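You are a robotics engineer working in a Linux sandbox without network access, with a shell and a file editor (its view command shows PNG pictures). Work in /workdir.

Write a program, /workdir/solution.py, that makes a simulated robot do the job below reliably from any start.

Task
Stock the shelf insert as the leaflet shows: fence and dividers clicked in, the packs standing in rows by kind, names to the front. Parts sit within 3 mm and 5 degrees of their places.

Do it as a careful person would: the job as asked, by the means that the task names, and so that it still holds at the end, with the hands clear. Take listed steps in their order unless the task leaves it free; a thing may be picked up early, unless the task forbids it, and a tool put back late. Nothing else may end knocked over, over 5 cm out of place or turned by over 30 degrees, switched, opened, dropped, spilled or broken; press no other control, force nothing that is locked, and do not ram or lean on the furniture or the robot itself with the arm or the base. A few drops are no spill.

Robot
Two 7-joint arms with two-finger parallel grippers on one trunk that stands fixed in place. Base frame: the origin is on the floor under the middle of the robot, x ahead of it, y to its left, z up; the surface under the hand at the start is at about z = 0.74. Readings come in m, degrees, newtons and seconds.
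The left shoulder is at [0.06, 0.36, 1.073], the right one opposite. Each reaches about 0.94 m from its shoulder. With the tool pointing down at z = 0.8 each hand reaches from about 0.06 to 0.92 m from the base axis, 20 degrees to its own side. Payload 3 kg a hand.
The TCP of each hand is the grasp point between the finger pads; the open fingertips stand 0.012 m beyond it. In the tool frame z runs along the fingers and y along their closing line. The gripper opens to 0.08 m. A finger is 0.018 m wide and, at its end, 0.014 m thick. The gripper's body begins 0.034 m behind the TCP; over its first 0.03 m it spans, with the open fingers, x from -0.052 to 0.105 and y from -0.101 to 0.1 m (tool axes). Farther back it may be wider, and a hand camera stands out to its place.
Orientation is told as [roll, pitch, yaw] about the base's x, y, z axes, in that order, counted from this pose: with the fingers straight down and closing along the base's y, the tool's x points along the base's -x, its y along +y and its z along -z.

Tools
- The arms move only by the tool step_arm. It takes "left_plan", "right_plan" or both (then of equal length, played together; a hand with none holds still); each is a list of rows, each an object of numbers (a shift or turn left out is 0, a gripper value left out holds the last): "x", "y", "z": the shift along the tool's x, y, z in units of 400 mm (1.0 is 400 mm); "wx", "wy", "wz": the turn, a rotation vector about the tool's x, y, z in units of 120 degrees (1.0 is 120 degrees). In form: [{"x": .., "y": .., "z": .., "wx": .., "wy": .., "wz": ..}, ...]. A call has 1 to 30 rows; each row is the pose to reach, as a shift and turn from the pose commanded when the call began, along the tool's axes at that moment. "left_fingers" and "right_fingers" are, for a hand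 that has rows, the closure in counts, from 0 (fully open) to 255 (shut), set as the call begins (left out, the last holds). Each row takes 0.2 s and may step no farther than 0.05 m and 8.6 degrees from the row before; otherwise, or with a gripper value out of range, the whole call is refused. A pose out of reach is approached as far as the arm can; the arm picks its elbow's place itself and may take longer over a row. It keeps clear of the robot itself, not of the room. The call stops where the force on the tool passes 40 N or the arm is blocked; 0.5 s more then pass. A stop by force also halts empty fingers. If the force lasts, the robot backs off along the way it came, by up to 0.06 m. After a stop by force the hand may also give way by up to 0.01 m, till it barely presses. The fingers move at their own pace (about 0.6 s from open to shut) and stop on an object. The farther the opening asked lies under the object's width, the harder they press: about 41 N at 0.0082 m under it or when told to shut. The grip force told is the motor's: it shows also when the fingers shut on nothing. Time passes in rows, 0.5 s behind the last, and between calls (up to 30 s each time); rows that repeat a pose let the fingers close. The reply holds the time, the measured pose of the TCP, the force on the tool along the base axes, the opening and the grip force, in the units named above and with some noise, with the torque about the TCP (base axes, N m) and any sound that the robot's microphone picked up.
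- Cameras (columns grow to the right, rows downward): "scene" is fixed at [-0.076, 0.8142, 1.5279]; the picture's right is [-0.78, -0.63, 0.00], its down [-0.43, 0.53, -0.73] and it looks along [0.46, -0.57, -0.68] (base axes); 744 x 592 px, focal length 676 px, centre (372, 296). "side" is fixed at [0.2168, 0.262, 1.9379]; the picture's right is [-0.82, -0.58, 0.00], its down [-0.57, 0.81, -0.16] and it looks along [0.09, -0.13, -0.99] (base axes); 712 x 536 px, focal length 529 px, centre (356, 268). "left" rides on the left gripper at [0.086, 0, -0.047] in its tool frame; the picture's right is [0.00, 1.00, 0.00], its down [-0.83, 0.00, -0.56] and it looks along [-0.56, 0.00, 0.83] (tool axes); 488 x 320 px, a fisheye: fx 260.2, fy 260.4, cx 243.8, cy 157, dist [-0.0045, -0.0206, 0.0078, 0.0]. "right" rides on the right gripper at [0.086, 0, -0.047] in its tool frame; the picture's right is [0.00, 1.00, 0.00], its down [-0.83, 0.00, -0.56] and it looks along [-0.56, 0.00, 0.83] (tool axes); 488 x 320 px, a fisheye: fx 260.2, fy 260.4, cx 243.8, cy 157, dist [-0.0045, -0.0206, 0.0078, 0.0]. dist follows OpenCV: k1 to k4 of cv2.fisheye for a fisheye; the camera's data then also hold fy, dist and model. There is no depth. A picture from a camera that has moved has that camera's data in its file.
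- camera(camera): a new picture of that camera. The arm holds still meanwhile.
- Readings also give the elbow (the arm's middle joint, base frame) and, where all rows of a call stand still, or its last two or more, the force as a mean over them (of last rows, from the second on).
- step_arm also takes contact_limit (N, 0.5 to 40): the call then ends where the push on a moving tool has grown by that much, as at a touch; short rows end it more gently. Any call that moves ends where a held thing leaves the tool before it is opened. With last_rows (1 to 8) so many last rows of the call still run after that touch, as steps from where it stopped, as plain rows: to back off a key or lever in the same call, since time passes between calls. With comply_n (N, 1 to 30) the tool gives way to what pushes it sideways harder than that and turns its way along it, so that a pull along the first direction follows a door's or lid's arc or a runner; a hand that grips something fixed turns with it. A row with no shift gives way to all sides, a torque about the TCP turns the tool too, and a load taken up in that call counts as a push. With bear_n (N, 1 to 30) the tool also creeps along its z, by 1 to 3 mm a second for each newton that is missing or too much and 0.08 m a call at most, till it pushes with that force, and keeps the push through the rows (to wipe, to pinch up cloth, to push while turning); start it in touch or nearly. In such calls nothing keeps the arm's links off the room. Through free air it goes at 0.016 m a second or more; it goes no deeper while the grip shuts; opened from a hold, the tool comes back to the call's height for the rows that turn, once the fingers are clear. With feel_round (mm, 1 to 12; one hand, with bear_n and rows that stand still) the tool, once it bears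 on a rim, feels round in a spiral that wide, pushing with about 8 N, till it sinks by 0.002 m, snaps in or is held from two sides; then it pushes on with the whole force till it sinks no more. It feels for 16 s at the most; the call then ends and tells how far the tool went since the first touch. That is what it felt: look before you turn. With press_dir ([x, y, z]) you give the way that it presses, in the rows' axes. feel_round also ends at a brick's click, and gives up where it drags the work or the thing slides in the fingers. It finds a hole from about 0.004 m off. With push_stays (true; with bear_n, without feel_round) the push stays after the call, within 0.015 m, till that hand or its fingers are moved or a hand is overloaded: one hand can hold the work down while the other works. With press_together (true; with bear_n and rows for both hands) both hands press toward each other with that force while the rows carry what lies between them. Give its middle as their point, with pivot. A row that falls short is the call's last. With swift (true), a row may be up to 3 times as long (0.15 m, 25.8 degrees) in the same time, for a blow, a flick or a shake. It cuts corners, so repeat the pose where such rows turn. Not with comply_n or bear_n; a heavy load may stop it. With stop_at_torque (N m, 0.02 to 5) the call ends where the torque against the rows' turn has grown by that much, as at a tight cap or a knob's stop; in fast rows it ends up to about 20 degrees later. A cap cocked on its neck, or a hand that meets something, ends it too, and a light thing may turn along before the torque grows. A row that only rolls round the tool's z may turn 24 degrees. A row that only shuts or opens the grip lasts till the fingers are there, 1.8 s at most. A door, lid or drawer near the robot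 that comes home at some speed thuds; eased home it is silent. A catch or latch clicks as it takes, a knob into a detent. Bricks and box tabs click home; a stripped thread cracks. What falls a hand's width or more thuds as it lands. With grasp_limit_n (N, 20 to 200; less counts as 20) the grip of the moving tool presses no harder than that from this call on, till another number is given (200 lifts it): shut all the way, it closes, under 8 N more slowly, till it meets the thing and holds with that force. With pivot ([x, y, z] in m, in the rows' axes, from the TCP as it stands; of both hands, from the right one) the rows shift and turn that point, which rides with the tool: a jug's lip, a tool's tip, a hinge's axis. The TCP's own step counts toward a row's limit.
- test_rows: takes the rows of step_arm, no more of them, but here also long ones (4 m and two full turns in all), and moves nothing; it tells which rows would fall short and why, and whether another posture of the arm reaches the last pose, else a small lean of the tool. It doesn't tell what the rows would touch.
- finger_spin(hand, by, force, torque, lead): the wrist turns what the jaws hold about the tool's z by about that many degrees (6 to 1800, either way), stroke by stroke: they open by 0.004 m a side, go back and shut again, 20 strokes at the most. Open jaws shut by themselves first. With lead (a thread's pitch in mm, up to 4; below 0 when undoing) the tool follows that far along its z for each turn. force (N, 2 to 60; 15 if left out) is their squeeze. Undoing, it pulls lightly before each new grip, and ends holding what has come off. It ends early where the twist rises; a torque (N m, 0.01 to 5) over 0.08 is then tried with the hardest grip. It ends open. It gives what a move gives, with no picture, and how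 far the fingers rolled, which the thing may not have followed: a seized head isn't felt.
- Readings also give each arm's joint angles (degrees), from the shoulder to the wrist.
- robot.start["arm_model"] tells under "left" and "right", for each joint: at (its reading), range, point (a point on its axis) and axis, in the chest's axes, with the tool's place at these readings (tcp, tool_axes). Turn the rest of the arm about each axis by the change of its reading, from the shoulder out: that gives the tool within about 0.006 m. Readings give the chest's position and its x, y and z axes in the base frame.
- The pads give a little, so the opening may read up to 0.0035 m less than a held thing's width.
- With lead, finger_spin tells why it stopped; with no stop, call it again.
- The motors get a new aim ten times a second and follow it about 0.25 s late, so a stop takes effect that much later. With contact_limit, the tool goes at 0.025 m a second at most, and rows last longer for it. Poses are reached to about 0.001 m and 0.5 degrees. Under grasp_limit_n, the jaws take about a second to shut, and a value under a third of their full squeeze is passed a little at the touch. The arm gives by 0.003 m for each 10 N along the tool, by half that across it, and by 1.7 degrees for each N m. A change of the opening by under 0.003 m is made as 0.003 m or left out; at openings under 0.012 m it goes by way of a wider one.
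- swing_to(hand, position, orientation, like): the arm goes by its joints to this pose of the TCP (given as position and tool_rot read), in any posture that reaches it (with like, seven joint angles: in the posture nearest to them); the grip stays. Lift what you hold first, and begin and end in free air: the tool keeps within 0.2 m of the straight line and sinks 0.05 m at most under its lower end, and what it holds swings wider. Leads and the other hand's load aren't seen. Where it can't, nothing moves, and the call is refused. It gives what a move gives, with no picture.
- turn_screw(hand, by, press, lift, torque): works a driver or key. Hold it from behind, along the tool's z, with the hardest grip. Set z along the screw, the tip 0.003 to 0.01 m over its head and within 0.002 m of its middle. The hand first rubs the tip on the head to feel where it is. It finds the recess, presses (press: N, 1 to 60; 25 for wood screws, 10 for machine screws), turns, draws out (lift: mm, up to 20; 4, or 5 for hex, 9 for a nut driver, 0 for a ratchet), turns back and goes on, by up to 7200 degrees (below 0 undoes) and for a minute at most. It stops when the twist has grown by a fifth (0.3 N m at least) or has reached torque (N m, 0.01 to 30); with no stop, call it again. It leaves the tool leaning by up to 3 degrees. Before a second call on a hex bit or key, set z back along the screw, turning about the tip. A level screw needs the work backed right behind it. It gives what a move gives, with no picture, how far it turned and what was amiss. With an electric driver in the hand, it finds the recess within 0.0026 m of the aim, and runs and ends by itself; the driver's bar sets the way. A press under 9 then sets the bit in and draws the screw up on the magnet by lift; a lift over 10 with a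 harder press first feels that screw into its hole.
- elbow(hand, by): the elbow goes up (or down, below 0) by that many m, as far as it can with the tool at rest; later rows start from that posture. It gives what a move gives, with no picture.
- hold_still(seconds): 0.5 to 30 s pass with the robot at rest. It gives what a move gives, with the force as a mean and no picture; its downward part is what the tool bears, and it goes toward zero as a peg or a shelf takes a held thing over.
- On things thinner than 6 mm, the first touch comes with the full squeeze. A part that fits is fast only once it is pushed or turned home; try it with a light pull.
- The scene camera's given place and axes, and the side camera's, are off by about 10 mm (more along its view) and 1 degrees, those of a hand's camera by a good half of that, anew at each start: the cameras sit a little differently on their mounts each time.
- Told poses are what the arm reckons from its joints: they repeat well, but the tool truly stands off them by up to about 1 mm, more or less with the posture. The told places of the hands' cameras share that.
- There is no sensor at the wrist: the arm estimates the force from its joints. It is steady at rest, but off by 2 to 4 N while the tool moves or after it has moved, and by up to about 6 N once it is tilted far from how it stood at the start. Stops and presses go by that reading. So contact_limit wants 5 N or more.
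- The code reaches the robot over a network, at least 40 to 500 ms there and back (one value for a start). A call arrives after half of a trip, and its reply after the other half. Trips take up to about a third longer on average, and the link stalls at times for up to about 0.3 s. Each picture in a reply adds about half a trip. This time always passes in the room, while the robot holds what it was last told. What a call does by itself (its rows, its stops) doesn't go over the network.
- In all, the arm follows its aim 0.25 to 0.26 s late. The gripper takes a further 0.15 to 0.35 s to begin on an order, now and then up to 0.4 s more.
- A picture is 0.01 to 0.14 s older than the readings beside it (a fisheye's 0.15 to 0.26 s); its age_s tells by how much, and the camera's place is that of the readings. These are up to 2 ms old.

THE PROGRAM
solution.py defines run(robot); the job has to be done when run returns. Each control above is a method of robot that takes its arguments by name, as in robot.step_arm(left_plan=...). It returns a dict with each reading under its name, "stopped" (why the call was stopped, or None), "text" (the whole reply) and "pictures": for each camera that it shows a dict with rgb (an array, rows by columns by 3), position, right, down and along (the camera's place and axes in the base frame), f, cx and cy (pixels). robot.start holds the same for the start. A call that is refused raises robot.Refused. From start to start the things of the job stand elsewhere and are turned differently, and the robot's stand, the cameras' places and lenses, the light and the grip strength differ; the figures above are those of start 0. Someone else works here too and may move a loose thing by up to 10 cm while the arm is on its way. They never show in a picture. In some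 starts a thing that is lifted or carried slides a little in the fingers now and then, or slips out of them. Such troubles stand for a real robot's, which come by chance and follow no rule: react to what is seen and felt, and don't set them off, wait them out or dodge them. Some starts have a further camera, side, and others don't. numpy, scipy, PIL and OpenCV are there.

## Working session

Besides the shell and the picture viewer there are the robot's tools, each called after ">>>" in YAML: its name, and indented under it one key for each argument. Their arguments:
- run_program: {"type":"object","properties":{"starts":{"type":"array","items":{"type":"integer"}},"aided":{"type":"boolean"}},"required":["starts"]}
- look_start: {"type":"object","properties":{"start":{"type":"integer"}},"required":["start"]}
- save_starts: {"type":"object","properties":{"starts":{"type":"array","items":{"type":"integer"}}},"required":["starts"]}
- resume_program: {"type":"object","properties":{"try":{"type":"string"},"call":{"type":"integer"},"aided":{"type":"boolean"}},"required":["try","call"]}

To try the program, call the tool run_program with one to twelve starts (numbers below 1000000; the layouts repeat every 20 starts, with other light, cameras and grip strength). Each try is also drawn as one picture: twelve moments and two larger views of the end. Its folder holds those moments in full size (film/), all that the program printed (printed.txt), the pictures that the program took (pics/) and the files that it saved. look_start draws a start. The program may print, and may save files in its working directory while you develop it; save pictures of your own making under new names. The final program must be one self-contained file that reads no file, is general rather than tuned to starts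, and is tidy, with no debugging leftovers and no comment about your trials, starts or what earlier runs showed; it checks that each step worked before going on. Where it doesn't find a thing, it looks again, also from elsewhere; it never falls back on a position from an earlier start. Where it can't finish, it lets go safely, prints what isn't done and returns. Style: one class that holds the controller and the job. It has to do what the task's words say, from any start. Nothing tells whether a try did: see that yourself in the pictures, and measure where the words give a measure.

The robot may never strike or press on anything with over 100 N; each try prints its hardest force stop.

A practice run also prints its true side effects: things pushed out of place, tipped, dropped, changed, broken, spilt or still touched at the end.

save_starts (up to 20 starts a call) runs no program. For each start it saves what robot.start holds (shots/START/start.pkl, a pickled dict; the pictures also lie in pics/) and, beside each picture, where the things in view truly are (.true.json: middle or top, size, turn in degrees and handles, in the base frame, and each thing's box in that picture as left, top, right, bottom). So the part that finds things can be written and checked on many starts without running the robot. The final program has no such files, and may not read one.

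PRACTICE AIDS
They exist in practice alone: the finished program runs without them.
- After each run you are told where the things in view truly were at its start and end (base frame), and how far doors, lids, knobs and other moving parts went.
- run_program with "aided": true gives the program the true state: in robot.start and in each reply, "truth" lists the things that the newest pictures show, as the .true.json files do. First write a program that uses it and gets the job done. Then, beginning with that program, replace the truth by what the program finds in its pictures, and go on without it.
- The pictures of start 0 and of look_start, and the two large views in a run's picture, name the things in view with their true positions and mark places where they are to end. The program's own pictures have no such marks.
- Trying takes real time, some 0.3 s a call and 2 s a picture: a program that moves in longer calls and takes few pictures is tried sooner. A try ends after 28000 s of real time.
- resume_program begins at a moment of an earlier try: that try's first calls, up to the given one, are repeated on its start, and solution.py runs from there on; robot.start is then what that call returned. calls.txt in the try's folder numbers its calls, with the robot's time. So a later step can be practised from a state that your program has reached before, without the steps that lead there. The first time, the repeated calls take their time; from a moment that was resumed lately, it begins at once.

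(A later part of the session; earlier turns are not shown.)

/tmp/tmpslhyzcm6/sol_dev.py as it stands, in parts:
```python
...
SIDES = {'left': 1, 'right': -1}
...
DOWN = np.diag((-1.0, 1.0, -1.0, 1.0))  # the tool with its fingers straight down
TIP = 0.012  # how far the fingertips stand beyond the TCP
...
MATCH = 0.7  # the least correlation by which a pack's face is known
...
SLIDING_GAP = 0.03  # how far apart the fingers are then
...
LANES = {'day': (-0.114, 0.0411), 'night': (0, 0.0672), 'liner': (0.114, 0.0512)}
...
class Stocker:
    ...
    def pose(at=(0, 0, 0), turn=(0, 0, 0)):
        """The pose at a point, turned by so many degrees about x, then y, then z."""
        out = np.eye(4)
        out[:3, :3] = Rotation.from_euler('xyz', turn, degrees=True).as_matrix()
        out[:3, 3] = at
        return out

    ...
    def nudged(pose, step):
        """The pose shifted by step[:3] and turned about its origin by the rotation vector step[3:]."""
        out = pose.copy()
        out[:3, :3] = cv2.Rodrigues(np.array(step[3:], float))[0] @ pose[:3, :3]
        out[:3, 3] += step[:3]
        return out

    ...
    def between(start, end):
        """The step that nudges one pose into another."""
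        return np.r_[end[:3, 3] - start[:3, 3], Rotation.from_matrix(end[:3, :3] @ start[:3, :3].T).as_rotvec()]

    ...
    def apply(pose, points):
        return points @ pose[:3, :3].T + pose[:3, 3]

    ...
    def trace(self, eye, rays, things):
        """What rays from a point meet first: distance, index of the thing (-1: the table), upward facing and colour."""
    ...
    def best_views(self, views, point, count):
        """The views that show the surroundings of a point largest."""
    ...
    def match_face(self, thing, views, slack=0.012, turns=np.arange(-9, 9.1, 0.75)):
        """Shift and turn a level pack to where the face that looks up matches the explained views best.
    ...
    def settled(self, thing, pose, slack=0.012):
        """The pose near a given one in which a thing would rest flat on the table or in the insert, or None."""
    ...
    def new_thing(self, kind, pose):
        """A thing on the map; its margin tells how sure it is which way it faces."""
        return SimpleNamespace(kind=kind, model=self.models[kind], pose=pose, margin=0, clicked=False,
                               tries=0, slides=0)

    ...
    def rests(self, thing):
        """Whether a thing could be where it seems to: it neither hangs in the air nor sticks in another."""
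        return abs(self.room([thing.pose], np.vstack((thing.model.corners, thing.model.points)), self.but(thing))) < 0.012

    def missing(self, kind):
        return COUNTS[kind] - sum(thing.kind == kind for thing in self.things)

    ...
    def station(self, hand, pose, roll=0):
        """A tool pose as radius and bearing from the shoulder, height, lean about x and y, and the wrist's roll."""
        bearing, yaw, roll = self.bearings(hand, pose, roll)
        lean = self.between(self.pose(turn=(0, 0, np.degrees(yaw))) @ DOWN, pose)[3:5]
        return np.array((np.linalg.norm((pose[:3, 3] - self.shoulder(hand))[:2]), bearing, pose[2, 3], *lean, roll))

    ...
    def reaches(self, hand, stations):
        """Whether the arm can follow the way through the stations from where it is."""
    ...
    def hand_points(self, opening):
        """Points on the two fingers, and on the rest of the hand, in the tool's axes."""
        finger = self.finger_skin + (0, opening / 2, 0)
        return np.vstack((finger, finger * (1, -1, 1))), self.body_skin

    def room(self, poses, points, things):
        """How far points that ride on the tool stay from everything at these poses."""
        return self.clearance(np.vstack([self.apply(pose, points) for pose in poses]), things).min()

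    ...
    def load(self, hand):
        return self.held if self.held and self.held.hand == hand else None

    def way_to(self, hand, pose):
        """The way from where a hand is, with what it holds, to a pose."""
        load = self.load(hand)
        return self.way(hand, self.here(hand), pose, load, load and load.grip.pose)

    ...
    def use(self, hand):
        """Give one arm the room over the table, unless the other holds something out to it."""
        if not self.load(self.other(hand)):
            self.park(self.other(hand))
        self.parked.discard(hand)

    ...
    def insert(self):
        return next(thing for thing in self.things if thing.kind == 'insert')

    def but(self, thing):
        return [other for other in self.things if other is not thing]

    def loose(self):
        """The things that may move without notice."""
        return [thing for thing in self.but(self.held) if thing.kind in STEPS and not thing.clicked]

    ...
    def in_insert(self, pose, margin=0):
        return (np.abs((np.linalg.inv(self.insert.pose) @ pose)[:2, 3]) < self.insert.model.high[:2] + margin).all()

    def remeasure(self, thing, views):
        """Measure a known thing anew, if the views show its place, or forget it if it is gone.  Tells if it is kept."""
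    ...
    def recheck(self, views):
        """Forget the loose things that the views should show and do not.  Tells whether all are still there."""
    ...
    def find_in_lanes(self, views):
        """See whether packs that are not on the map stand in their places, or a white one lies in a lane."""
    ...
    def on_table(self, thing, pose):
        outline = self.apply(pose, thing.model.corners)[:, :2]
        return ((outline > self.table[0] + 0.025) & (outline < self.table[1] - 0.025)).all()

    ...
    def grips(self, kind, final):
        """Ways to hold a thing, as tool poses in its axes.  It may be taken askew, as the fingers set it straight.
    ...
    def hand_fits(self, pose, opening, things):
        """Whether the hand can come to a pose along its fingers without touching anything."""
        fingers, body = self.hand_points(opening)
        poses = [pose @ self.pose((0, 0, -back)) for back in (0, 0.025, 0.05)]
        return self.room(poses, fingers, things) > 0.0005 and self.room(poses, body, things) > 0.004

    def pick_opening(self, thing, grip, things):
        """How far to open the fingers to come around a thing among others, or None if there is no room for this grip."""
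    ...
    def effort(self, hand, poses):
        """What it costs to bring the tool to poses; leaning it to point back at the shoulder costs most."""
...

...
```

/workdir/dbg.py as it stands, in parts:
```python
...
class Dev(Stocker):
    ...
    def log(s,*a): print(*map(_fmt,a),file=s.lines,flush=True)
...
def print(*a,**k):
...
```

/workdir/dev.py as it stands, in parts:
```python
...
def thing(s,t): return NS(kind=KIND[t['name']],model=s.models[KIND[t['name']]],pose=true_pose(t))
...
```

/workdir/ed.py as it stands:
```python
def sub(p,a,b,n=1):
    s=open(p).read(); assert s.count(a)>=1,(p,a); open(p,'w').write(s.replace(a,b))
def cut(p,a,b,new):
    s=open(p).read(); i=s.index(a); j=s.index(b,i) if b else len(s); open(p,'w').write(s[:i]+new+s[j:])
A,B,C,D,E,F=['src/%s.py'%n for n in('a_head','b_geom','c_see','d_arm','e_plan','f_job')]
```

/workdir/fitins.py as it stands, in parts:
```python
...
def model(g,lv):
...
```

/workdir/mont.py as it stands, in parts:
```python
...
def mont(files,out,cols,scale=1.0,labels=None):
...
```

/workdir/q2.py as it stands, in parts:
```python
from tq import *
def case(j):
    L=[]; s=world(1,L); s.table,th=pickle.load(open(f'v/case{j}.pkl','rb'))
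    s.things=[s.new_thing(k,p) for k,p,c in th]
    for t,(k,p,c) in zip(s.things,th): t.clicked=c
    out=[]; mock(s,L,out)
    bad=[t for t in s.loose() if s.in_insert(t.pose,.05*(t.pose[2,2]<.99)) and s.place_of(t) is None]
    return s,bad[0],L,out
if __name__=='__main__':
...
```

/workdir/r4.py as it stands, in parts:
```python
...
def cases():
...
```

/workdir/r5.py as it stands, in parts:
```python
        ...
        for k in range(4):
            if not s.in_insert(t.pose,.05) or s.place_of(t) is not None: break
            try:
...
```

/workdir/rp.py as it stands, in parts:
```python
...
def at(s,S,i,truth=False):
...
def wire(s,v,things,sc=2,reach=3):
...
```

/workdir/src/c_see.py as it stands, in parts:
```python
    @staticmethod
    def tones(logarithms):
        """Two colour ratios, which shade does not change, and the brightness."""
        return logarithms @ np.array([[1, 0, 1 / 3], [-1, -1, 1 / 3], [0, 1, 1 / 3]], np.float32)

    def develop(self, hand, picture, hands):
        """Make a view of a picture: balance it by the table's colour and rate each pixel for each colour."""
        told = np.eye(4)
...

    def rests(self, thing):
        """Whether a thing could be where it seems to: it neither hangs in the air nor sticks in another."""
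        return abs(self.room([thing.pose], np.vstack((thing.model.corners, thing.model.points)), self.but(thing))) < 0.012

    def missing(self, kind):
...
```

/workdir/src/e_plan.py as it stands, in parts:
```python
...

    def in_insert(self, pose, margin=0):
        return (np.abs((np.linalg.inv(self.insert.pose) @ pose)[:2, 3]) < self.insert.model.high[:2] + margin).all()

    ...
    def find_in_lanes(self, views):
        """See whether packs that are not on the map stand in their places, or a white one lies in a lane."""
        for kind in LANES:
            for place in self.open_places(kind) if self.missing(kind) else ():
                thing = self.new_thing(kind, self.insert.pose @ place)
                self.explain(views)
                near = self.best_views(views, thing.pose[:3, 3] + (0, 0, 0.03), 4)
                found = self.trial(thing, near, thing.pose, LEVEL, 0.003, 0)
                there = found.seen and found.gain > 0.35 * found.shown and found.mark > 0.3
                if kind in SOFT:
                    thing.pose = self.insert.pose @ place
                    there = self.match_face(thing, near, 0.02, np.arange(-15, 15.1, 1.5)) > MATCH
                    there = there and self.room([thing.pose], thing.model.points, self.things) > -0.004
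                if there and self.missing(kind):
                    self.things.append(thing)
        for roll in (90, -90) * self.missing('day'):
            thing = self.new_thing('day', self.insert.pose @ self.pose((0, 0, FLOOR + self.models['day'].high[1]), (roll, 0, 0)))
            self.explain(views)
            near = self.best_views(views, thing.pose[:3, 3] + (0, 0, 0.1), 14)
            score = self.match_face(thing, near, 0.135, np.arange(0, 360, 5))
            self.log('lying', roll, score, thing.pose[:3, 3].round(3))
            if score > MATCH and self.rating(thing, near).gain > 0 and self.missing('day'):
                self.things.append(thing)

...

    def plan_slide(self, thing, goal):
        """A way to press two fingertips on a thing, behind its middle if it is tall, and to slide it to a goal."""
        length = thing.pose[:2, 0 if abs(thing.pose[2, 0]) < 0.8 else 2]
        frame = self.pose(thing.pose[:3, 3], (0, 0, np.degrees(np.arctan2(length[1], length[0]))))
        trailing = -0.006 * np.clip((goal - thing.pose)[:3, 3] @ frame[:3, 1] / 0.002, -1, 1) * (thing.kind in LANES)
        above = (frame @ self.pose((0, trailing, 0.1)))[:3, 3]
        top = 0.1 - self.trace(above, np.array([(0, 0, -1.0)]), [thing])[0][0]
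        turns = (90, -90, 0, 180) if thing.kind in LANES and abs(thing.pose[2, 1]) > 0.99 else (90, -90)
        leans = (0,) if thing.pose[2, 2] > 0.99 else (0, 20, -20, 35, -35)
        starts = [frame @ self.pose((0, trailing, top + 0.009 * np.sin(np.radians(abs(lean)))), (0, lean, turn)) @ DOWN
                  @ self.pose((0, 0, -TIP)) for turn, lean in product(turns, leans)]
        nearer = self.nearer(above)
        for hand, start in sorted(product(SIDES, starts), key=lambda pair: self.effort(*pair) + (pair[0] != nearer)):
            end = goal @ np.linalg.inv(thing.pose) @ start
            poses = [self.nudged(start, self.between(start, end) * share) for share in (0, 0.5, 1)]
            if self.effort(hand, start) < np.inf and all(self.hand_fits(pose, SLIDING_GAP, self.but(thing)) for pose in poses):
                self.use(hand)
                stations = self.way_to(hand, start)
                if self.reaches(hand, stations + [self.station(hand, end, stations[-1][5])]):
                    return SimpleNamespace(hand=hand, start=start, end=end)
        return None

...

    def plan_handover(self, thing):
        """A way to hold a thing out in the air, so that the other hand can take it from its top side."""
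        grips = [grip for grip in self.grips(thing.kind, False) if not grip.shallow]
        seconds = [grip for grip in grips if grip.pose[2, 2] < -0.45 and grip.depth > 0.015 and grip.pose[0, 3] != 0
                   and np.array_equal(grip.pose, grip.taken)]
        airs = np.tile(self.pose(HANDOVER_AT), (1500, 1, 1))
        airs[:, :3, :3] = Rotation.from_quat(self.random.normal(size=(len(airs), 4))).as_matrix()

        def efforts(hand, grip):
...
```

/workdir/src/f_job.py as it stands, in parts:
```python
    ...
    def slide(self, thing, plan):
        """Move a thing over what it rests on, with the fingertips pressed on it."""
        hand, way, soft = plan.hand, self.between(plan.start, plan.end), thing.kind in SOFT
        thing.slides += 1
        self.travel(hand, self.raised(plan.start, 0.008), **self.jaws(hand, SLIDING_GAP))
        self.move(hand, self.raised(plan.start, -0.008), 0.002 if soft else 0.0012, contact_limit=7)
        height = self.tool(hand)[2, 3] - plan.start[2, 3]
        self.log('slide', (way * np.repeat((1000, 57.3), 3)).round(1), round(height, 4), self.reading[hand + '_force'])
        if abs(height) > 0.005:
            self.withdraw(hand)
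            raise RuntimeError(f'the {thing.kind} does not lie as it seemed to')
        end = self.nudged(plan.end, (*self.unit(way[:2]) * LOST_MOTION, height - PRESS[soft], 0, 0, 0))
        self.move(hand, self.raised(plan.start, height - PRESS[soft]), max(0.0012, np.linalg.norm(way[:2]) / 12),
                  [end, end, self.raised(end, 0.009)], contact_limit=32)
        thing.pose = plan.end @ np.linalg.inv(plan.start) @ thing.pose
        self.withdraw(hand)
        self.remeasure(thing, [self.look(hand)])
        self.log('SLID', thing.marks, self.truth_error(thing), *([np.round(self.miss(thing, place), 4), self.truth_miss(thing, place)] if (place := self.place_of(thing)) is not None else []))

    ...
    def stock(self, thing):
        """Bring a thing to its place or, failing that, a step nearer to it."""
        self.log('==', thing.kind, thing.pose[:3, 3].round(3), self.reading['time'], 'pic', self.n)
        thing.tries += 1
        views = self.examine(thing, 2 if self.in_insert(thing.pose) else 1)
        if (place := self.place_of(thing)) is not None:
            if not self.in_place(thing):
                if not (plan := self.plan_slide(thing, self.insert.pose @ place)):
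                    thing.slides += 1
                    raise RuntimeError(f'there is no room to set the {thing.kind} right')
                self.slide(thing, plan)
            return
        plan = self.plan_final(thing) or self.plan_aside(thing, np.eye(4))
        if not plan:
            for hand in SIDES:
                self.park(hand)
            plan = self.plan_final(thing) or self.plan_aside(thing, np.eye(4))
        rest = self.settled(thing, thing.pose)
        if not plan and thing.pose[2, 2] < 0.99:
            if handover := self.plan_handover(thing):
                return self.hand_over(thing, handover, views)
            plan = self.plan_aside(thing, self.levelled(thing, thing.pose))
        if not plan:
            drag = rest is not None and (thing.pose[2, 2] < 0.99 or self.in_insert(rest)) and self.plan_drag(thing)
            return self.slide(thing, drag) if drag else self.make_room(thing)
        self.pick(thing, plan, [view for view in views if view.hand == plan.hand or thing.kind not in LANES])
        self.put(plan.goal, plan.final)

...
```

```bash
cd /workdir; export OMP_NUM_THREADS=1; cat > r7.py <<'E'
from r4 import *
j=int(sys.argv[1]); run,i0=list(cases())[j]
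s,S=load(run); V=[at(s,S,i) for i in range(i0,i0+17)]
tab,th=pickle.load(open(f'v/case{j}.pkl','rb'))
print('before'); [print(' ',t.kind,t.pose[:3,3],t.pose[2,:3]) for t in s.things if s.in_insert(t.pose,.1)]
print('after'); [print(' ',k,p[:3,3],p[2,:3]) for k,p,c in th if s.in_insert(p,.1)]
print('truth'); [print(' ',t['name'],t['centre'],t['tilt'],t['yaw']) for t in S[i0+2]['truth'] if s.in_insert(s.pose(t['centre']),.1)]
s.things=[s.new_thing(k,p) for k,p,c in th]
mont([wire(s,V[i],s.loose(),1.5) for i in (1,2,5,9)],'v/m.png',2)
E
python r7.py 32; grep -n "pic 14[0-9]" -A8 runs/024_start313/log.txt | cut -c1-170 | head -40
```

```text
before
  insert [ 0.485 -0.05   0.74 ] [0. 0. 1.]
  fence [ 0.394 -0.05   0.766] [0. 0. 1.]
  liner [ 0.322 -0.012  0.774] [0. 0. 1.]
  night [ 0.434 -0.049  0.794] [0. 0. 1.]
  night [ 0.501 -0.05   0.794] [0. 0. 1.]
  day [0.46  0.064 0.794] [0. 0. 1.]
  day [0.542 0.065 0.794] [0. 0. 1.]
  day [0.499 0.064 0.794] [0. 0. 1.]
  day [0.419 0.066 0.794] [0. 0. 1.]
  divider [ 0.504 -0.107  0.774] [0. 0. 1.]
  divider [0.504 0.007 0.774] [0. 0. 1.]
  day [0.582 0.065 0.794] [0. 0. 1.]
after
  insert [ 0.485 -0.05   0.74 ] [0. 0. 1.]
  fence [ 0.394 -0.05   0.766] [0. 0. 1.]
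  liner [ 0.322 -0.012  0.774] [0. 0. 1.]
  night [ 0.43  -0.047  0.793] [0. 0. 1.]
  night [ 0.487 -0.046  0.793] [0. 0. 1.]
  day [0.46  0.064 0.794] [0. 0. 1.]
  day [0.542 0.065 0.794] [0. 0. 1.]
  day [0.499 0.064 0.794] [0. 0. 1.]
  day [0.419 0.064 0.793] [0. 0. 1.]
  divider [ 0.504 -0.107  0.774] [0. 0. 1.]
  divider [0.504 0.007 0.774] [0. 0. 1.]
  day [0.581 0.065 0.793] [0. 0. 1.]
  night [ 0.487 -0.046  0.793] [0. 0. 1.]
truth
  small day pack [0.418, 0.064, 0.793] 0 -89.0
  slim liner carton [0.321, -0.012, 0.774] 0 -90.0
  small night pack [0.487, -0.046, 0.793] 0 -92.0
  small day pack [0.459, 0.063, 0.793] 0 -89.0
  small day pack [0.498, 0.064, 0.793] 0 -90.0
  small night pack [0.429, -0.048, 0.793] 0 -91.0
  small day pack [0.581, 0.064, 0.793] 0 -89.0
  small day pack [0.542, 0.064, 0.793] 0 -90.0
  small night pack [0.55, -0.061, 0.812] 44 -99.0
  front fence [0.393, -0.05, 0.766] 0 -90.0
  lane divider [0.503, 0.007, 0.774] 0 90.0
  lane divider [0.503, -0.107, 0.774] 0 -90.0
  shelf insert [0.484, -0.05, 0.761] 0 -90.0
161:== night [0.417 -0.545 0.78] 1184 pic 140
162-examine night (0.66 0.8 0.67 0.43 0.73 0 0.96) 0.2533 err[1 0.5 0.5 -0.5]
163-plan right -0.51 0 0.055 0.02 [0 0 0.031] [0 0 -1] [(-0.139 0 -0.99) (0.578 -0.05 0.828)]
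164-hover (0.69 0.82 0.54 0.82 0.75 0 0.93) err[1.1 1 0.5 -0.5] [0.1 0.5 0 0 0 0]
165-took 0.0564
166-#### drop 8 night [0.039 0.096 0.158] -94 1216
167:TROUBLE dropped 1216 pic 142
168-call 625
169-anchor 14 1 0.8 [0.07 -0.01 -0] err[1.2 0.4 0 -0]
170- guess night True False [0.556 -0.038 0.794] (0.55 0.61 0.13 1.58 0.3 0.06) 0.48
171- guess night True False [0.556 -0.053 0.794] (0.78 0.69 0.18 1.56 0.32 0.06) 0.38
172- guess night True False [0.555 -0.036 0.794] (0.45 0.55 0.06 1.61 0.1 0.06) 0.33
173- guess night True False [0.553 -0.051 0.794] (0.5 0.6 0.14 1.51 0.19 0.06) 0.3
174- guess night True False [0.56 -0.044 0.79] (0.56 0.57 0.06 1.82 0.12 0.33) 0.25
175- guess night False False [0.55 -0.059 0.809] (0.72 0.76 0.29 1.71 0.67 0.33) 0.53
```

View /workdir/v/m.png

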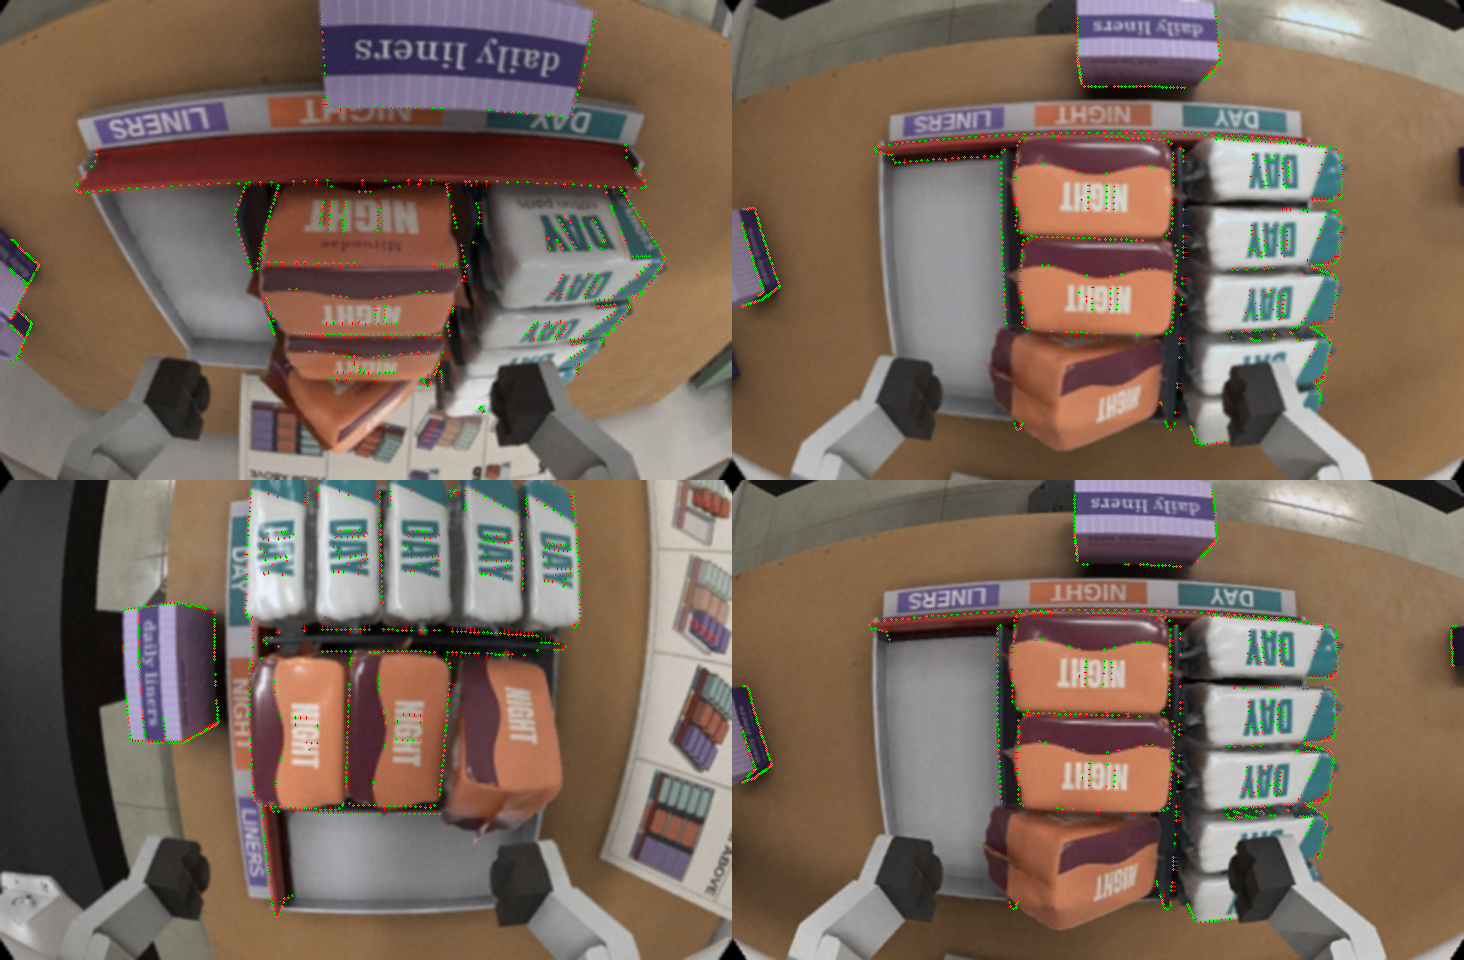

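```bash
cd /workdir; export OMP_NUM_THREADS=1; python - <<'E'
from ed import *
sub(C,'''    def rests(self, thing):
        """Whether a thing could be where it seems to: it neither hangs in the air nor sticks in another."""
        return abs(self.room([thing.pose], np.vstack((thing.model.corners, thing.model.points)), self.but(thing))) < 0.012
''','''    def rests(self, thing, slack=0.012):
        """Whether a thing could be where it seems to: it neither hangs in the air nor sticks in another."""
        points = np.vstack((thing.model.corners, thing.model.points, np.zeros(3)))
        return abs(self.room([thing.pose], points, self.but(thing))) < slack
''')
sub(E,'''                    there = self.match_face(thing, near, 0.02, np.arange(-15, 15.1, 1.5)) > MATCH
                    there = there and self.room([thing.pose], thing.model.points, self.things) > -0.004
                if there and self.missing(kind):''','''                    there = self.match_face(thing, near, 0.02, np.arange(-15, 15.1, 1.5)) > MATCH
                if there and self.rests(thing, 0.005) and self.missing(kind):''')
E
cat dev.py tp.py | head -70; (timeout 500 python r4.py 32,26,27,28,30,31 0 > v/o32.txt 2>&1 &)
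cat > q4.py <<'E'
from q2 import *
s,t,L,out=case(int(sys.argv[1])); I=np.linalg.inv(s.insert.pose)
for o in s.things:
    if s.in_insert(o.pose,.2): print(o.kind,(I@o.pose)[:3,3]*1000, o is t)
print((I@t.pose)[:3,:3], s.insert.pose[:3,3])
others=s.but(t); res=[]
for g in s.grips(t.kind,False):
    tk=t.pose@g.taken
    if tk[2,2]<-.24 and s.pick_opening(t,g,[]):
        f,b=s.hand_points(g.width+.009); P=[tk@s.pose((0,0,-k)) for k in (0,.025,.05)]
        res.append((s.room(P,f,others)*1000,s.room(P,b,others)*1000,g.width,g.depth,(I@tk)[:3,2],(I@tk)[:3,3]*1000,{h:float(s.effort(h,tk)) for h in M.SIDES}))
for r in sorted(res,key=lambda a:-min(a[0],a[1]-3))[:8]: print(*[np.round(x,3) if not isinstance(x,dict) else x for x in r])
E
python q4.py 45; python q4.py 33
```

```text
import glob,pickle,numpy as np,cv2,time
from types import SimpleNamespace as NS
src=''.join(open(f).read() for f in sorted(glob.glob('/workdir/src/*.py')))
import os,tempfile; _d=tempfile.mkdtemp(); open(_d+'/sol_dev.py','w').write(src)
import sys; sys.path.insert(0,_d)
import sol_dev as M
from sol_dev import Stocker,Rotation
KIND={'small day pack':'day','small night pack':'night','slim liner carton':'liner','front fence':'fence','lane divider':'divider','shelf insert':'insert','shelf insert leaflet':'leaflet'}
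def true_pose(t):
    k=KIND[t['name']]; c=list(t['centre']); P=Stocker.pose
    if k=='insert': c[2]=.74
    if k=='leaflet': return P(c,(0,0,t['yaw']))@P((0,-0.02,0))
    if k=='divider':
        return P(c,(0,0,t['yaw']))@P(turn=(0,t['tilt'],0))@P(turn=(0,0,90))
    if k in('day','night') and t['tilt']==0 and c[2]<.78: c[2]=.7795
    return P(c,(0,0,t['yaw']))
def blank():
    s=Stocker.__new__(Stocker); s.random=np.random.default_rng(0)
    s.models={k:s.build_model(v,M.PRINTS.get(k,()),k=='leaflet') for k,v in M.SHAPES.items()}
    s.palette=np.float32(list(M.COLOURS.values())); s.mount={h:np.eye(4) for h in M.SIDES}; s.balance={}
    s.table=np.array([[.24,-.8],[1,.8]]); s.things=[]
    return s
def mkview(s,sh):
    T=np.eye(4); T[:3,:3]=sh['pose'][1]; T[:3,3]=sh['pose'][0]
    p=sh['pic']; told=np.eye(4); told[:3]=np.array([p['right'],p['down'],p['along'],p['position']]).T
    C=np.eye(4); a=np.radians(34.18); C[:3]=np.array([[0,1,0],[-np.cos(a),0,-np.sin(a)],[-np.sin(a),0,np.cos(a)],[.086,0,-.047]]).T
    v=s.develop(sh['hand'],p,told@np.linalg.inv(C),sh.get('width',0.08)); v.sh=sh; v.T=T; return v
def thing(s,t): return NS(kind=KIND[t['name']],model=s.models[KIND[t['name']]],pose=true_pose(t))
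def draw(s,v,things,sc=2):
    im=cv2.resize(v.rgb.clip(0,255).astype('u1')[...,::-1],None,fx=sc,fy=sc,interpolation=cv2.INTER_CUBIC)
    for t in things:
        P,at,ac,n=s.match_edges(t,v,2)
        for q in s.pixels(v,s.apply(t.pose,P)): cv2.circle(im,tuple(np.int32((q+.5)*sc)),1,(0,255,0),-1)
    return im
RUNS=['009_start%d'%i for i in(11,6,7,0,1,28,30,36,38)]
from dev import *
LAY=pickle.load(open('lay.pkl','rb'))
class R:
    Refused=ValueError
    start={h+k:v for h,sg in M.SIDES.items() for k,v in(('_position',[.38,.5*sg,1.2]),('_tool_rot',[0,0,0]),('_joint angles',[0,0,0,0,0,0,-20]),('_width',.08))}
    def test_rows(s,**k): return dict(text='every row is in reach')
def world(n,L):
    s=Stocker(R()); s.use=lambda h:None; s.log=lambda *a:L.append(a); s.table=np.array([[.25,-.7],[1,.7]])
    s.things=[s.new_thing(KIND[t['name']],true_pose(t)) for t in LAY[n]]
    for t in s.things:
        if t.kind=='leaflet': t.pose=t.pose@s.pose((0,.02,0))
    if not any(t.kind=='insert' for t in s.things): return None
    s.table[:,1]+=s.insert.pose[1,3]
    return s
if __name__=='__main__':
  for n in map(int,sys.argv[1:]):
    L=[]; s=world(n,L); t0=time.time()
    if not s: print(n,'no insert'); continue
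    out=[]; leans=[]
    for k in range(30):
        t=s.next_thing()
        if not t: break
        t.tries+=1; p=s.plan_final(t) or s.plan_aside(t,np.eye(4))
        if not p:
            out.append(f'{t.kind} {t.pose[:2,3].round(2)} NOPLAN')
            if t.pose[2,2]<.99:
                h=s.plan_handover(t); out.append(str(L[-1]))
            if t.tries>1 or t.pose[2,2]<.99: t.pose=s.insert.pose@s.open_places(t.kind)[0]; t.clicked=t.kind in M.BLADES
            continue
        a=L[-1]
        if p.final and t.kind in M.LANES: leans.append(f'{np.degrees(np.arcsin(a[8][0][0])):.0f}/{a[5]*1000:.0f}')
        if not p.final or a[2]>1.2: out.append(f'{t.kind} {t.pose[:2,3].round(2)} {p.hand} final={p.final} c={a[2]} {a[7]}>{a[8][0]}')
        t.pose=s.insert.pose@p.goal; t.clicked=p.final and t.kind in M.BLADES
    print(n,round(time.time()-t0,1),len(s.things),' '.join(leans) if n<2 else '',*out,sep='\n   ' if out else ' ')
insert [0. 0. 0.] False
leaflet [ 81.66 317.81 133.  ] False
fence [  0.  -91.5  26. ] False
liner [115.67  32.62  48.  ] False
liner [113.06 -62.67  48.  ] False
night [ -0.52 -52.24  53.5 ] False
night [ 0.59 15.54 53.5 ] False
day [-115.2    14.79   53.5 ] False
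day [-114.55   55.68   53.5 ] False
day [-114.08  -26.16   53.5 ] False
divider [57. 19. 34.] False
divider [-57.  19.  34.] False
day [-114.48  -67.17   53.5 ] False
day [-114.48   95.62   53.5 ] False
night [ 0.39 81.46 53.5 ] False
liner [114.78 -12.41  48.  ] False
liner [121.87  87.36  63.32] True
[[ 1.    0.01 -0.  ]
 [-0.01  0.91 -0.42]
 [-0.    0.42  0.91]] [0.43 0.05 0.74]
-1.006 11.957 0.045 0.012 [-0.93 -0.13 -0.34] [168.79  78.69  80.48] {'left': inf, 'right': 4.756763888069623}
-1.049 6.129 0.045 0.012 [-0.93 -0.13 -0.34] [168.82  81.41  74.65] {'left': inf, 'right': 4.760865604430806}
-1.821 30.427 0.045 0.012 [-0.83 -0.04 -0.55] [168.76  75.26  87.83] {'left': 5.9875924584731965, 'right': 3.648383010313535}
-1.914 24.677 0.045 0.012 [-0.83 -0.04 -0.55] [168.81  81.12  75.27] {'left': inf, 'right': 3.651555700918113}
-3.13 26.559 0.045 0.012 [-0.48  0.11 -0.87] [165.36  72.41  94.06] {'left': 1.9426378491651897, 'right': 2.003025550065701}
-3.13 26.256 0.045 0.012 [-0.48  0.11 -0.87] [165.36  72.41  94.06] {'left': 2.4935575384871322, 'right': 1.489941808253426}
-3.982 26.343 0.045 0.012 [-0.68  0.05 -0.73] [168.78  77.01  84.08] {'left': 3.6502437680769457, 'right': 2.7518177392726866}
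-3.982 18.302 0.045 0.012 [-0.68  0.05 -0.73] [168.78  77.01  84.08] {'left': 3.7209200605968378, 'right': 2.314395300623473}Traceback (most recent call last):
  File "/workdir/q4.py", line 2, in <module>
    s,t,L,out=case(int(sys.argv[1])); I=np.linalg.inv(s.insert.pose)
              ~~~~^^^^^^^^^^^^^^^^^^
  File "/workdir/q2.py", line 8, in case
    return s,bad[0],L,out
             ~~~^^^
IndexError: list index out of range
```

```bash
cd /workdir; export OMP_NUM_THREADS=1; cat v/o32.txt | cut -c1-200; sed -i 's/bad=\[t for t in s.loose() if s.in_insert(t.pose,.05\*(t.pose\[2,2\]<.99))/bad=[t for t in s.loose() if s.in_insert(t.pose,.09*(t.pose[2,2]<.99))/' q2.py r5.py; python q4.py 33; tail -12 runs/024_start313/log.txt | cut -c1-200
```

```text
26 024_start309 89 {} [] [] [] 6
28 024_start312 101 {} ['day t90/90 e[2. 0. 0.]'] [] [0.77, 0.48] 12
30 024_start312 237 {} ['day t0/0 e[-3.  5.  0.]'] [] [] 10
32 024_start313 142 {} ['night t44/0 e[  4.  24. -19.]'] [] [] 5
insert [0. 0. 0.] False
leaflet [-52.95 323.54 133.  ] False
fence [  0.  -91.5  26. ] False
liner [114.96 -10.14  48.  ] False
liner [113.67  42.51  48.  ] False
liner [113.6  -60.76  48.  ] False
night [  0.32 -51.44  53.5 ] False
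night [ 0.39 14.31 53.5 ] False
day [-113.43  -25.28   53.5 ] False
day [-114.64   57.07   53.5 ] False
day [-114.03   14.14   53.5 ] False
day [-114.35  -66.53   53.5 ] False
divider [57. 19. 34.] False
divider [-57.  19.  34.] False
day [-115.15   96.14   53.5 ] False
night [-0.6  81.47 53.5 ] False
liner [-91.98 197.5   22.5 ] True
[[ 0.91  0.    0.41]
 [-0.41 -0.    0.91]
 [ 0.   -1.   -0.  ]] [ 0.49 -0.05  0.74]
7.467 -10.0 0.068 0.008 [ 0. -0. -1.] [-70.11 187.62  49.  ] {'left': 0.36241657414590844, 'right': 0.24781210475045923}
13.0 -10.12 0.068 0.008 [ 0. -0. -1.] [-91.98 197.5   49.  ] {'left': 0.34249384997637466, 'right': 0.3774178054135514}
9.594 -11.921 0.068 0.012 [-0.51  0.08 -0.86] [-80.14 192.15  45.  ] {'left': 2.2168128643519625, 'right': 2.3568835095199625}
5.464 -13.011 0.068 0.012 [-0.29 -0.02 -0.96] [-64.61 185.15  45.  ] {'left': 1.2009128110247667, 'right': 1.5999034026931325}
9.68 -14.0 0.068 0.012 [ 0. -0. -1.] [-91.98 197.5   45.  ] {'left': 0.34249384997637466, 'right': 0.3805091035501447}
6.1 -14.0 0.068 0.012 [ 0. -0. -1.] [-70.11 187.62  45.  ] {'left': 0.36241657414590844, 'right': 0.25012997680512344}
5.223 -14.536 0.068 0.018 [-0.51  0.08 -0.86] [-82.88 193.39  39.8 ] {'left': 2.21724916497962, 'right': 2.354036640408881}
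3.534 -15.072 0.068 0.012 [-0.24  0.11 -0.97] [-64.61 185.15  45.  ] {'left': 0.9039860348892773, 'right': 1.4663746605745132}
call 984
== liner [0.684 0.041 0.762] 2207 pic 223
examine liner (0.79 0.93 0.95 0.38 0.89 0) 0.1162 err[1.7 0.3 0.5 -0.3]tilt90
examine liner (0.76 0.91 0.94 0.75 0.86 0) 0.1905 err[1.8 0.3 0.5 -0.3]tilt90
no plan True 0
no plan False 672
no plan True 0
no plan False 672
no handover 0
no plan False 16248
TROUBLE there is no way to take the liner 2254 pic 225
end 2254 225 2260
```

```bash
cd /workdir; export OMP_NUM_THREADS=1; python - <<'E'
import re,glob,numpy as np,collections
D=collections.defaultdict(list)
for f in glob.glob('runs/02[234]_*/log.txt'):
    for l in open(f):
        m=re.match(r'(examine|PUT|final) (day|night) \(([^)]*)\)',l)
        if m:
            v=m.group(3).split()
            if len(v)==7: D[m.group(1),m.group(2),'tilt' in l].append(float(v[6]))
for k,v in sorted(D.items()): print(k,len(v),np.percentile(v,(0,1,5,25,50)).round(2), sorted(v)[-3:] if k[2] else '')
E
cat > /tmp/p.py <<'E'
import sys; sys.path.insert(0,'/workdir')
from r4 import *
for j in map(int,sys.argv[1:]):
    run,i0=list(cases())[j]; s,S=load(run); s.truth_error=lambda *a:''
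    V=[at(s,S,i) for i in range(i0,i0+17)]
    for t in s.things: t.clicked=t.kind in M.BLADES and s.in_insert(t.pose)
    s.recheck(V)
    for t in s.loose():
        if s.in_insert(t.pose): s.remeasure(t,s.best_views(V,t.pose[:3,3],4))
    mf=s.match_face
    def m(t,*a):
        r=mf(t,*a); print(j,t.kind,round(r,2),t.pose[:3,3]); return r
    s.match_face=m; s.find_in_lanes(V)
E
python /tmp/p.py 32 30
```

```text
('PUT', 'day', False) 168 [0.7  0.71 0.74 0.87 0.91] 
('PUT', 'night', False) 168 [0.7  0.71 0.73 0.86 0.89] 
('examine', 'day', False) 479 [0.7  0.77 0.87 0.91 0.92] 
('examine', 'day', True) 10 [0.7  0.7  0.7  0.72 0.74] [0.78, 0.79, 0.83]
('examine', 'night', False) 402 [0.71 0.76 0.83 0.92 0.94] 
('final', 'day', False) 115 [0.88 0.89 0.92 0.94 0.94] 
('final', 'night', False) 68 [0.89 0.9  0.92 0.94 0.95] 
32 night 0.96 [ 0.487 -0.046  0.793]
32 night 0.71 [ 0.554 -0.037  0.793]
```

```bash
cd /workdir; export OMP_NUM_THREADS=1; python - <<'E'
from ed import *
sub(E,"np.arange(-15, 15.1, 1.5)) > MATCH\n","np.arange(-15, 15.1, 1.5)) > MATCH + 0.1\n")
cut(E,"    def plan_slide(self","    def plan_handover",'''    def stances(self, thing, way):
        """Tool poses in which both fingertips stand on a thing to slide it some way: on a pack, behind its middle."""
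        frame, upright = self.pose(thing.pose[:3, 3], (0, 0, self.heading(thing))), thing.pose[2, 2] > 0.99
        trailing = -0.006 * np.clip(way @ frame[:3, 1] / 0.002, -1, 1) * (thing.kind in LANES)
        for turn in (90, -90) if upright else range(0, 360, 15):
            above = frame @ self.pose((0, trailing, 0.1), (0, 0, turn))
            tips = self.apply(above, np.array([(0, 0.022, 0), (0, -0.022, 0)]))
            drops, which = np.hstack([self.trace(tip, np.array([(0, 0, -1.0)]), [thing])[:2] for tip in tips])
            if which.min() == 0 and np.ptp(drops) < 0.005:
                for lean in (0,) if upright else (0, 20, -20, 35, -35):
                    yield (above @ self.pose((0, 0, 0.009 * np.sin(np.radians(abs(lean))) - drops.min()), (0, lean, 0))
                           @ DOWN @ self.pose((0, 0, -TIP)))

    def plan_slide(self, thing, goal):
        """A way to press two fingertips on a thing and to slide it to a goal."""
        way, nearer = (goal - thing.pose)[:3, 3], self.nearer(thing.pose[:3, 3])
        options = [(self.effort(hand, start) + (hand != nearer), hand, start)
                   for start in self.stances(thing, way) for hand in SIDES]
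        for cost, hand, start in sorted(options, key=lambda option: option[0]):
            end = goal @ np.linalg.inv(thing.pose) @ start
            poses = (self.nudged(start, self.between(start, end) * share)
                     for share in np.linspace(0, 1, 3 + int(np.linalg.norm(way) / 0.04)))
            if cost < np.inf and all(self.hand_fits(pose, SLIDING_GAP, self.but(thing)) for pose in poses):
                self.use(hand)
                stations = self.way_to(hand, start)
                if self.reaches(hand, stations + [self.station(hand, end, stations[-1][5])]):
                    return SimpleNamespace(hand=hand, start=start, end=end)
        return None

    def plan_drag(self, thing):
        """A way to slide a thing to where there is room for the fingers around it."""
        others, skin = self.but(thing), np.vstack((thing.model.corners, thing.model.points[:500]))
        wedged = self.settled(thing, thing.pose) is None
        grips = [grip for grip in self.grips(thing.kind, False) if (thing.pose @ grip.taken)[2, 2] < -0.9
                 and (wedged or np.array_equal(grip.pose, grip.taken)) and self.pick_opening(thing, grip, [])]
        points = skin[self.apply(thing.pose, skin)[:, 2] > self.apply(thing.pose, skin)[:, 2].min() + 0.003]
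        squeeze = np.clip(self.room([thing.pose], points, others) - 0.001 - 0.001 * wedged, -0.0015 - 0.003 * wedged, 0.001)
        distances, goals = (*np.arange(0.008, 0.03, 0.003), 0.04, 0.06, 0.09, 0.13, 0.18), []
        for distance, turn, bearing in product(distances, (0, 0.3, -0.3), np.radians(range(0, 360, 30))):
            step = np.array((distance * np.cos(bearing), distance * np.sin(bearing), 0, 0, 0, turn))
            poses = [self.nudged(thing.pose, step * share) for share in np.linspace(0, 1, 6 + int(distance / 0.02))[1:]]
            if self.on_table(thing, poses[-1]) and self.room(poses, points, others) > squeeze:
                goals.append((distance > 0.1, poses[-1]))
        for far, spare, (beyond, goal) in product((False, True), (0.024, 0.011, 0.003), goals):
            if beyond == far and any(all(self.hand_fits(goal @ grip.taken, grip.width + more, others) for more in (spare, 0.002))
                                     for grip in grips) and (plan := self.plan_slide(thing, goal)):
                return plan
        return None

''')
sub(E,'''    def in_insert(self, pose, margin=0):''','''    @staticmethod
    def heading(thing):
        """The direction, in degrees, in which a thing's length runs over the table."""
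        x, y = thing.pose[:2, 0 if abs(thing.pose[2, 0]) < 0.8 else 2]
        return np.degrees(np.arctan2(y, x))

    def in_insert(self, pose, margin=0):''')
sub(F,'''        length = thing.pose[:2, 0 if abs(thing.pose[2, 0]) < 0.8 else 2]
        across, views, seen_from = np.degrees(np.arctan2(length[1], length[0])) + 90, [], []
''','''        across, views, seen_from = self.heading(thing) + 90, [], []
''')
sub(F,'''        rest = self.settled(thing, thing.pose)
        if not plan and thing''','''        if not plan and thing''')
sub(F,"drag = rest is not None and (thing.pose[2, 2] < 0.99 or self.in_insert(rest)) and self.plan_drag(thing)","drag = (thing.pose[2, 2] < 0.99 or self.in_insert(thing.pose)) and self.plan_drag(thing)")
sub(F,"        if abs(height) > 0.005:\n","        if abs(height) > (0.005 if self.settled(thing, thing.pose) is not None else 0.01):\n")
E
(timeout 550 python r5.py 33 > v/o33.txt 2>&1 &); timeout 550 python r5.py 45 19 28; sleep 20; cat v/o33.txt
```

```text
45 | ['liner [12.19  8.74  6.33] up[-0.    0.42  0.91] x[-0.01 -1.  ]'] | drag liner [ 0.98 -0.73 30.  ] | aside liner [ 0.53 -0.08]>[ 0.57 -0.36] up=1 | w0.045 d0.012 [ 0.19  0.33 -0.93] | 15
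19 | ['day [-11.04   0.49   3.1 ] up[-0.  1. -0.] x[1. 0.]'] | drag day [0.  1.7 0. ] | aside day [0.44 0.13]>[0.56 0.47] up=0 | w0.079 d0.012 [-0. -0. -1.] | 43
28 | ['day [-11.58  -0.6    3.1 ] up[0. 1. 0.] x[ 0. -1.]'] | drag day [6. 0. 0.] | handover day ('right', np.float64(5.13), 0, np.float64(0.079), 0.018) | 19
33 | ['liner [-9.2  19.75  2.25] up[ 0. -1. -0.] x[-0.41 -0.91]'] | 0
```

```bash
cd /workdir; export OMP_NUM_THREADS=1; python - <<'E'
from ed import *
sub(E,"product(distances, (0, 0.3, -0.3), np.radians(range(0, 360, 30))):","product(distances, (0,) if wedged else (0, 0.3, -0.3), np.radians(range(0, 360, 30))):")
sub('r5.py',"if not s.in_insert(t.pose,.05) or","if not s.in_insert(t.pose,.09) or")
E
(timeout 570 python r5.py 33 > v/o33.txt 2>&1 &); timeout 550 python r5.py 45 14; sleep 60; cat v/o33.txt
```

```text
45 | ['liner [12.19  8.74  6.33] up[-0.    0.42  0.91] x[-0.01 -1.  ]'] | drag liner [ 0. -2.  0.] | aside liner [ 0.52 -0.09]>[ 0.57 -0.36] up=1 | w0.045 d0.012 [ 0.28  0.25 -0.93] | 19
14 | ['day [-1.11 -3.72  3.1 ] up[-0.  1. -0.] x[ 1. -0.]'] | there is no way to take the day | 37
```

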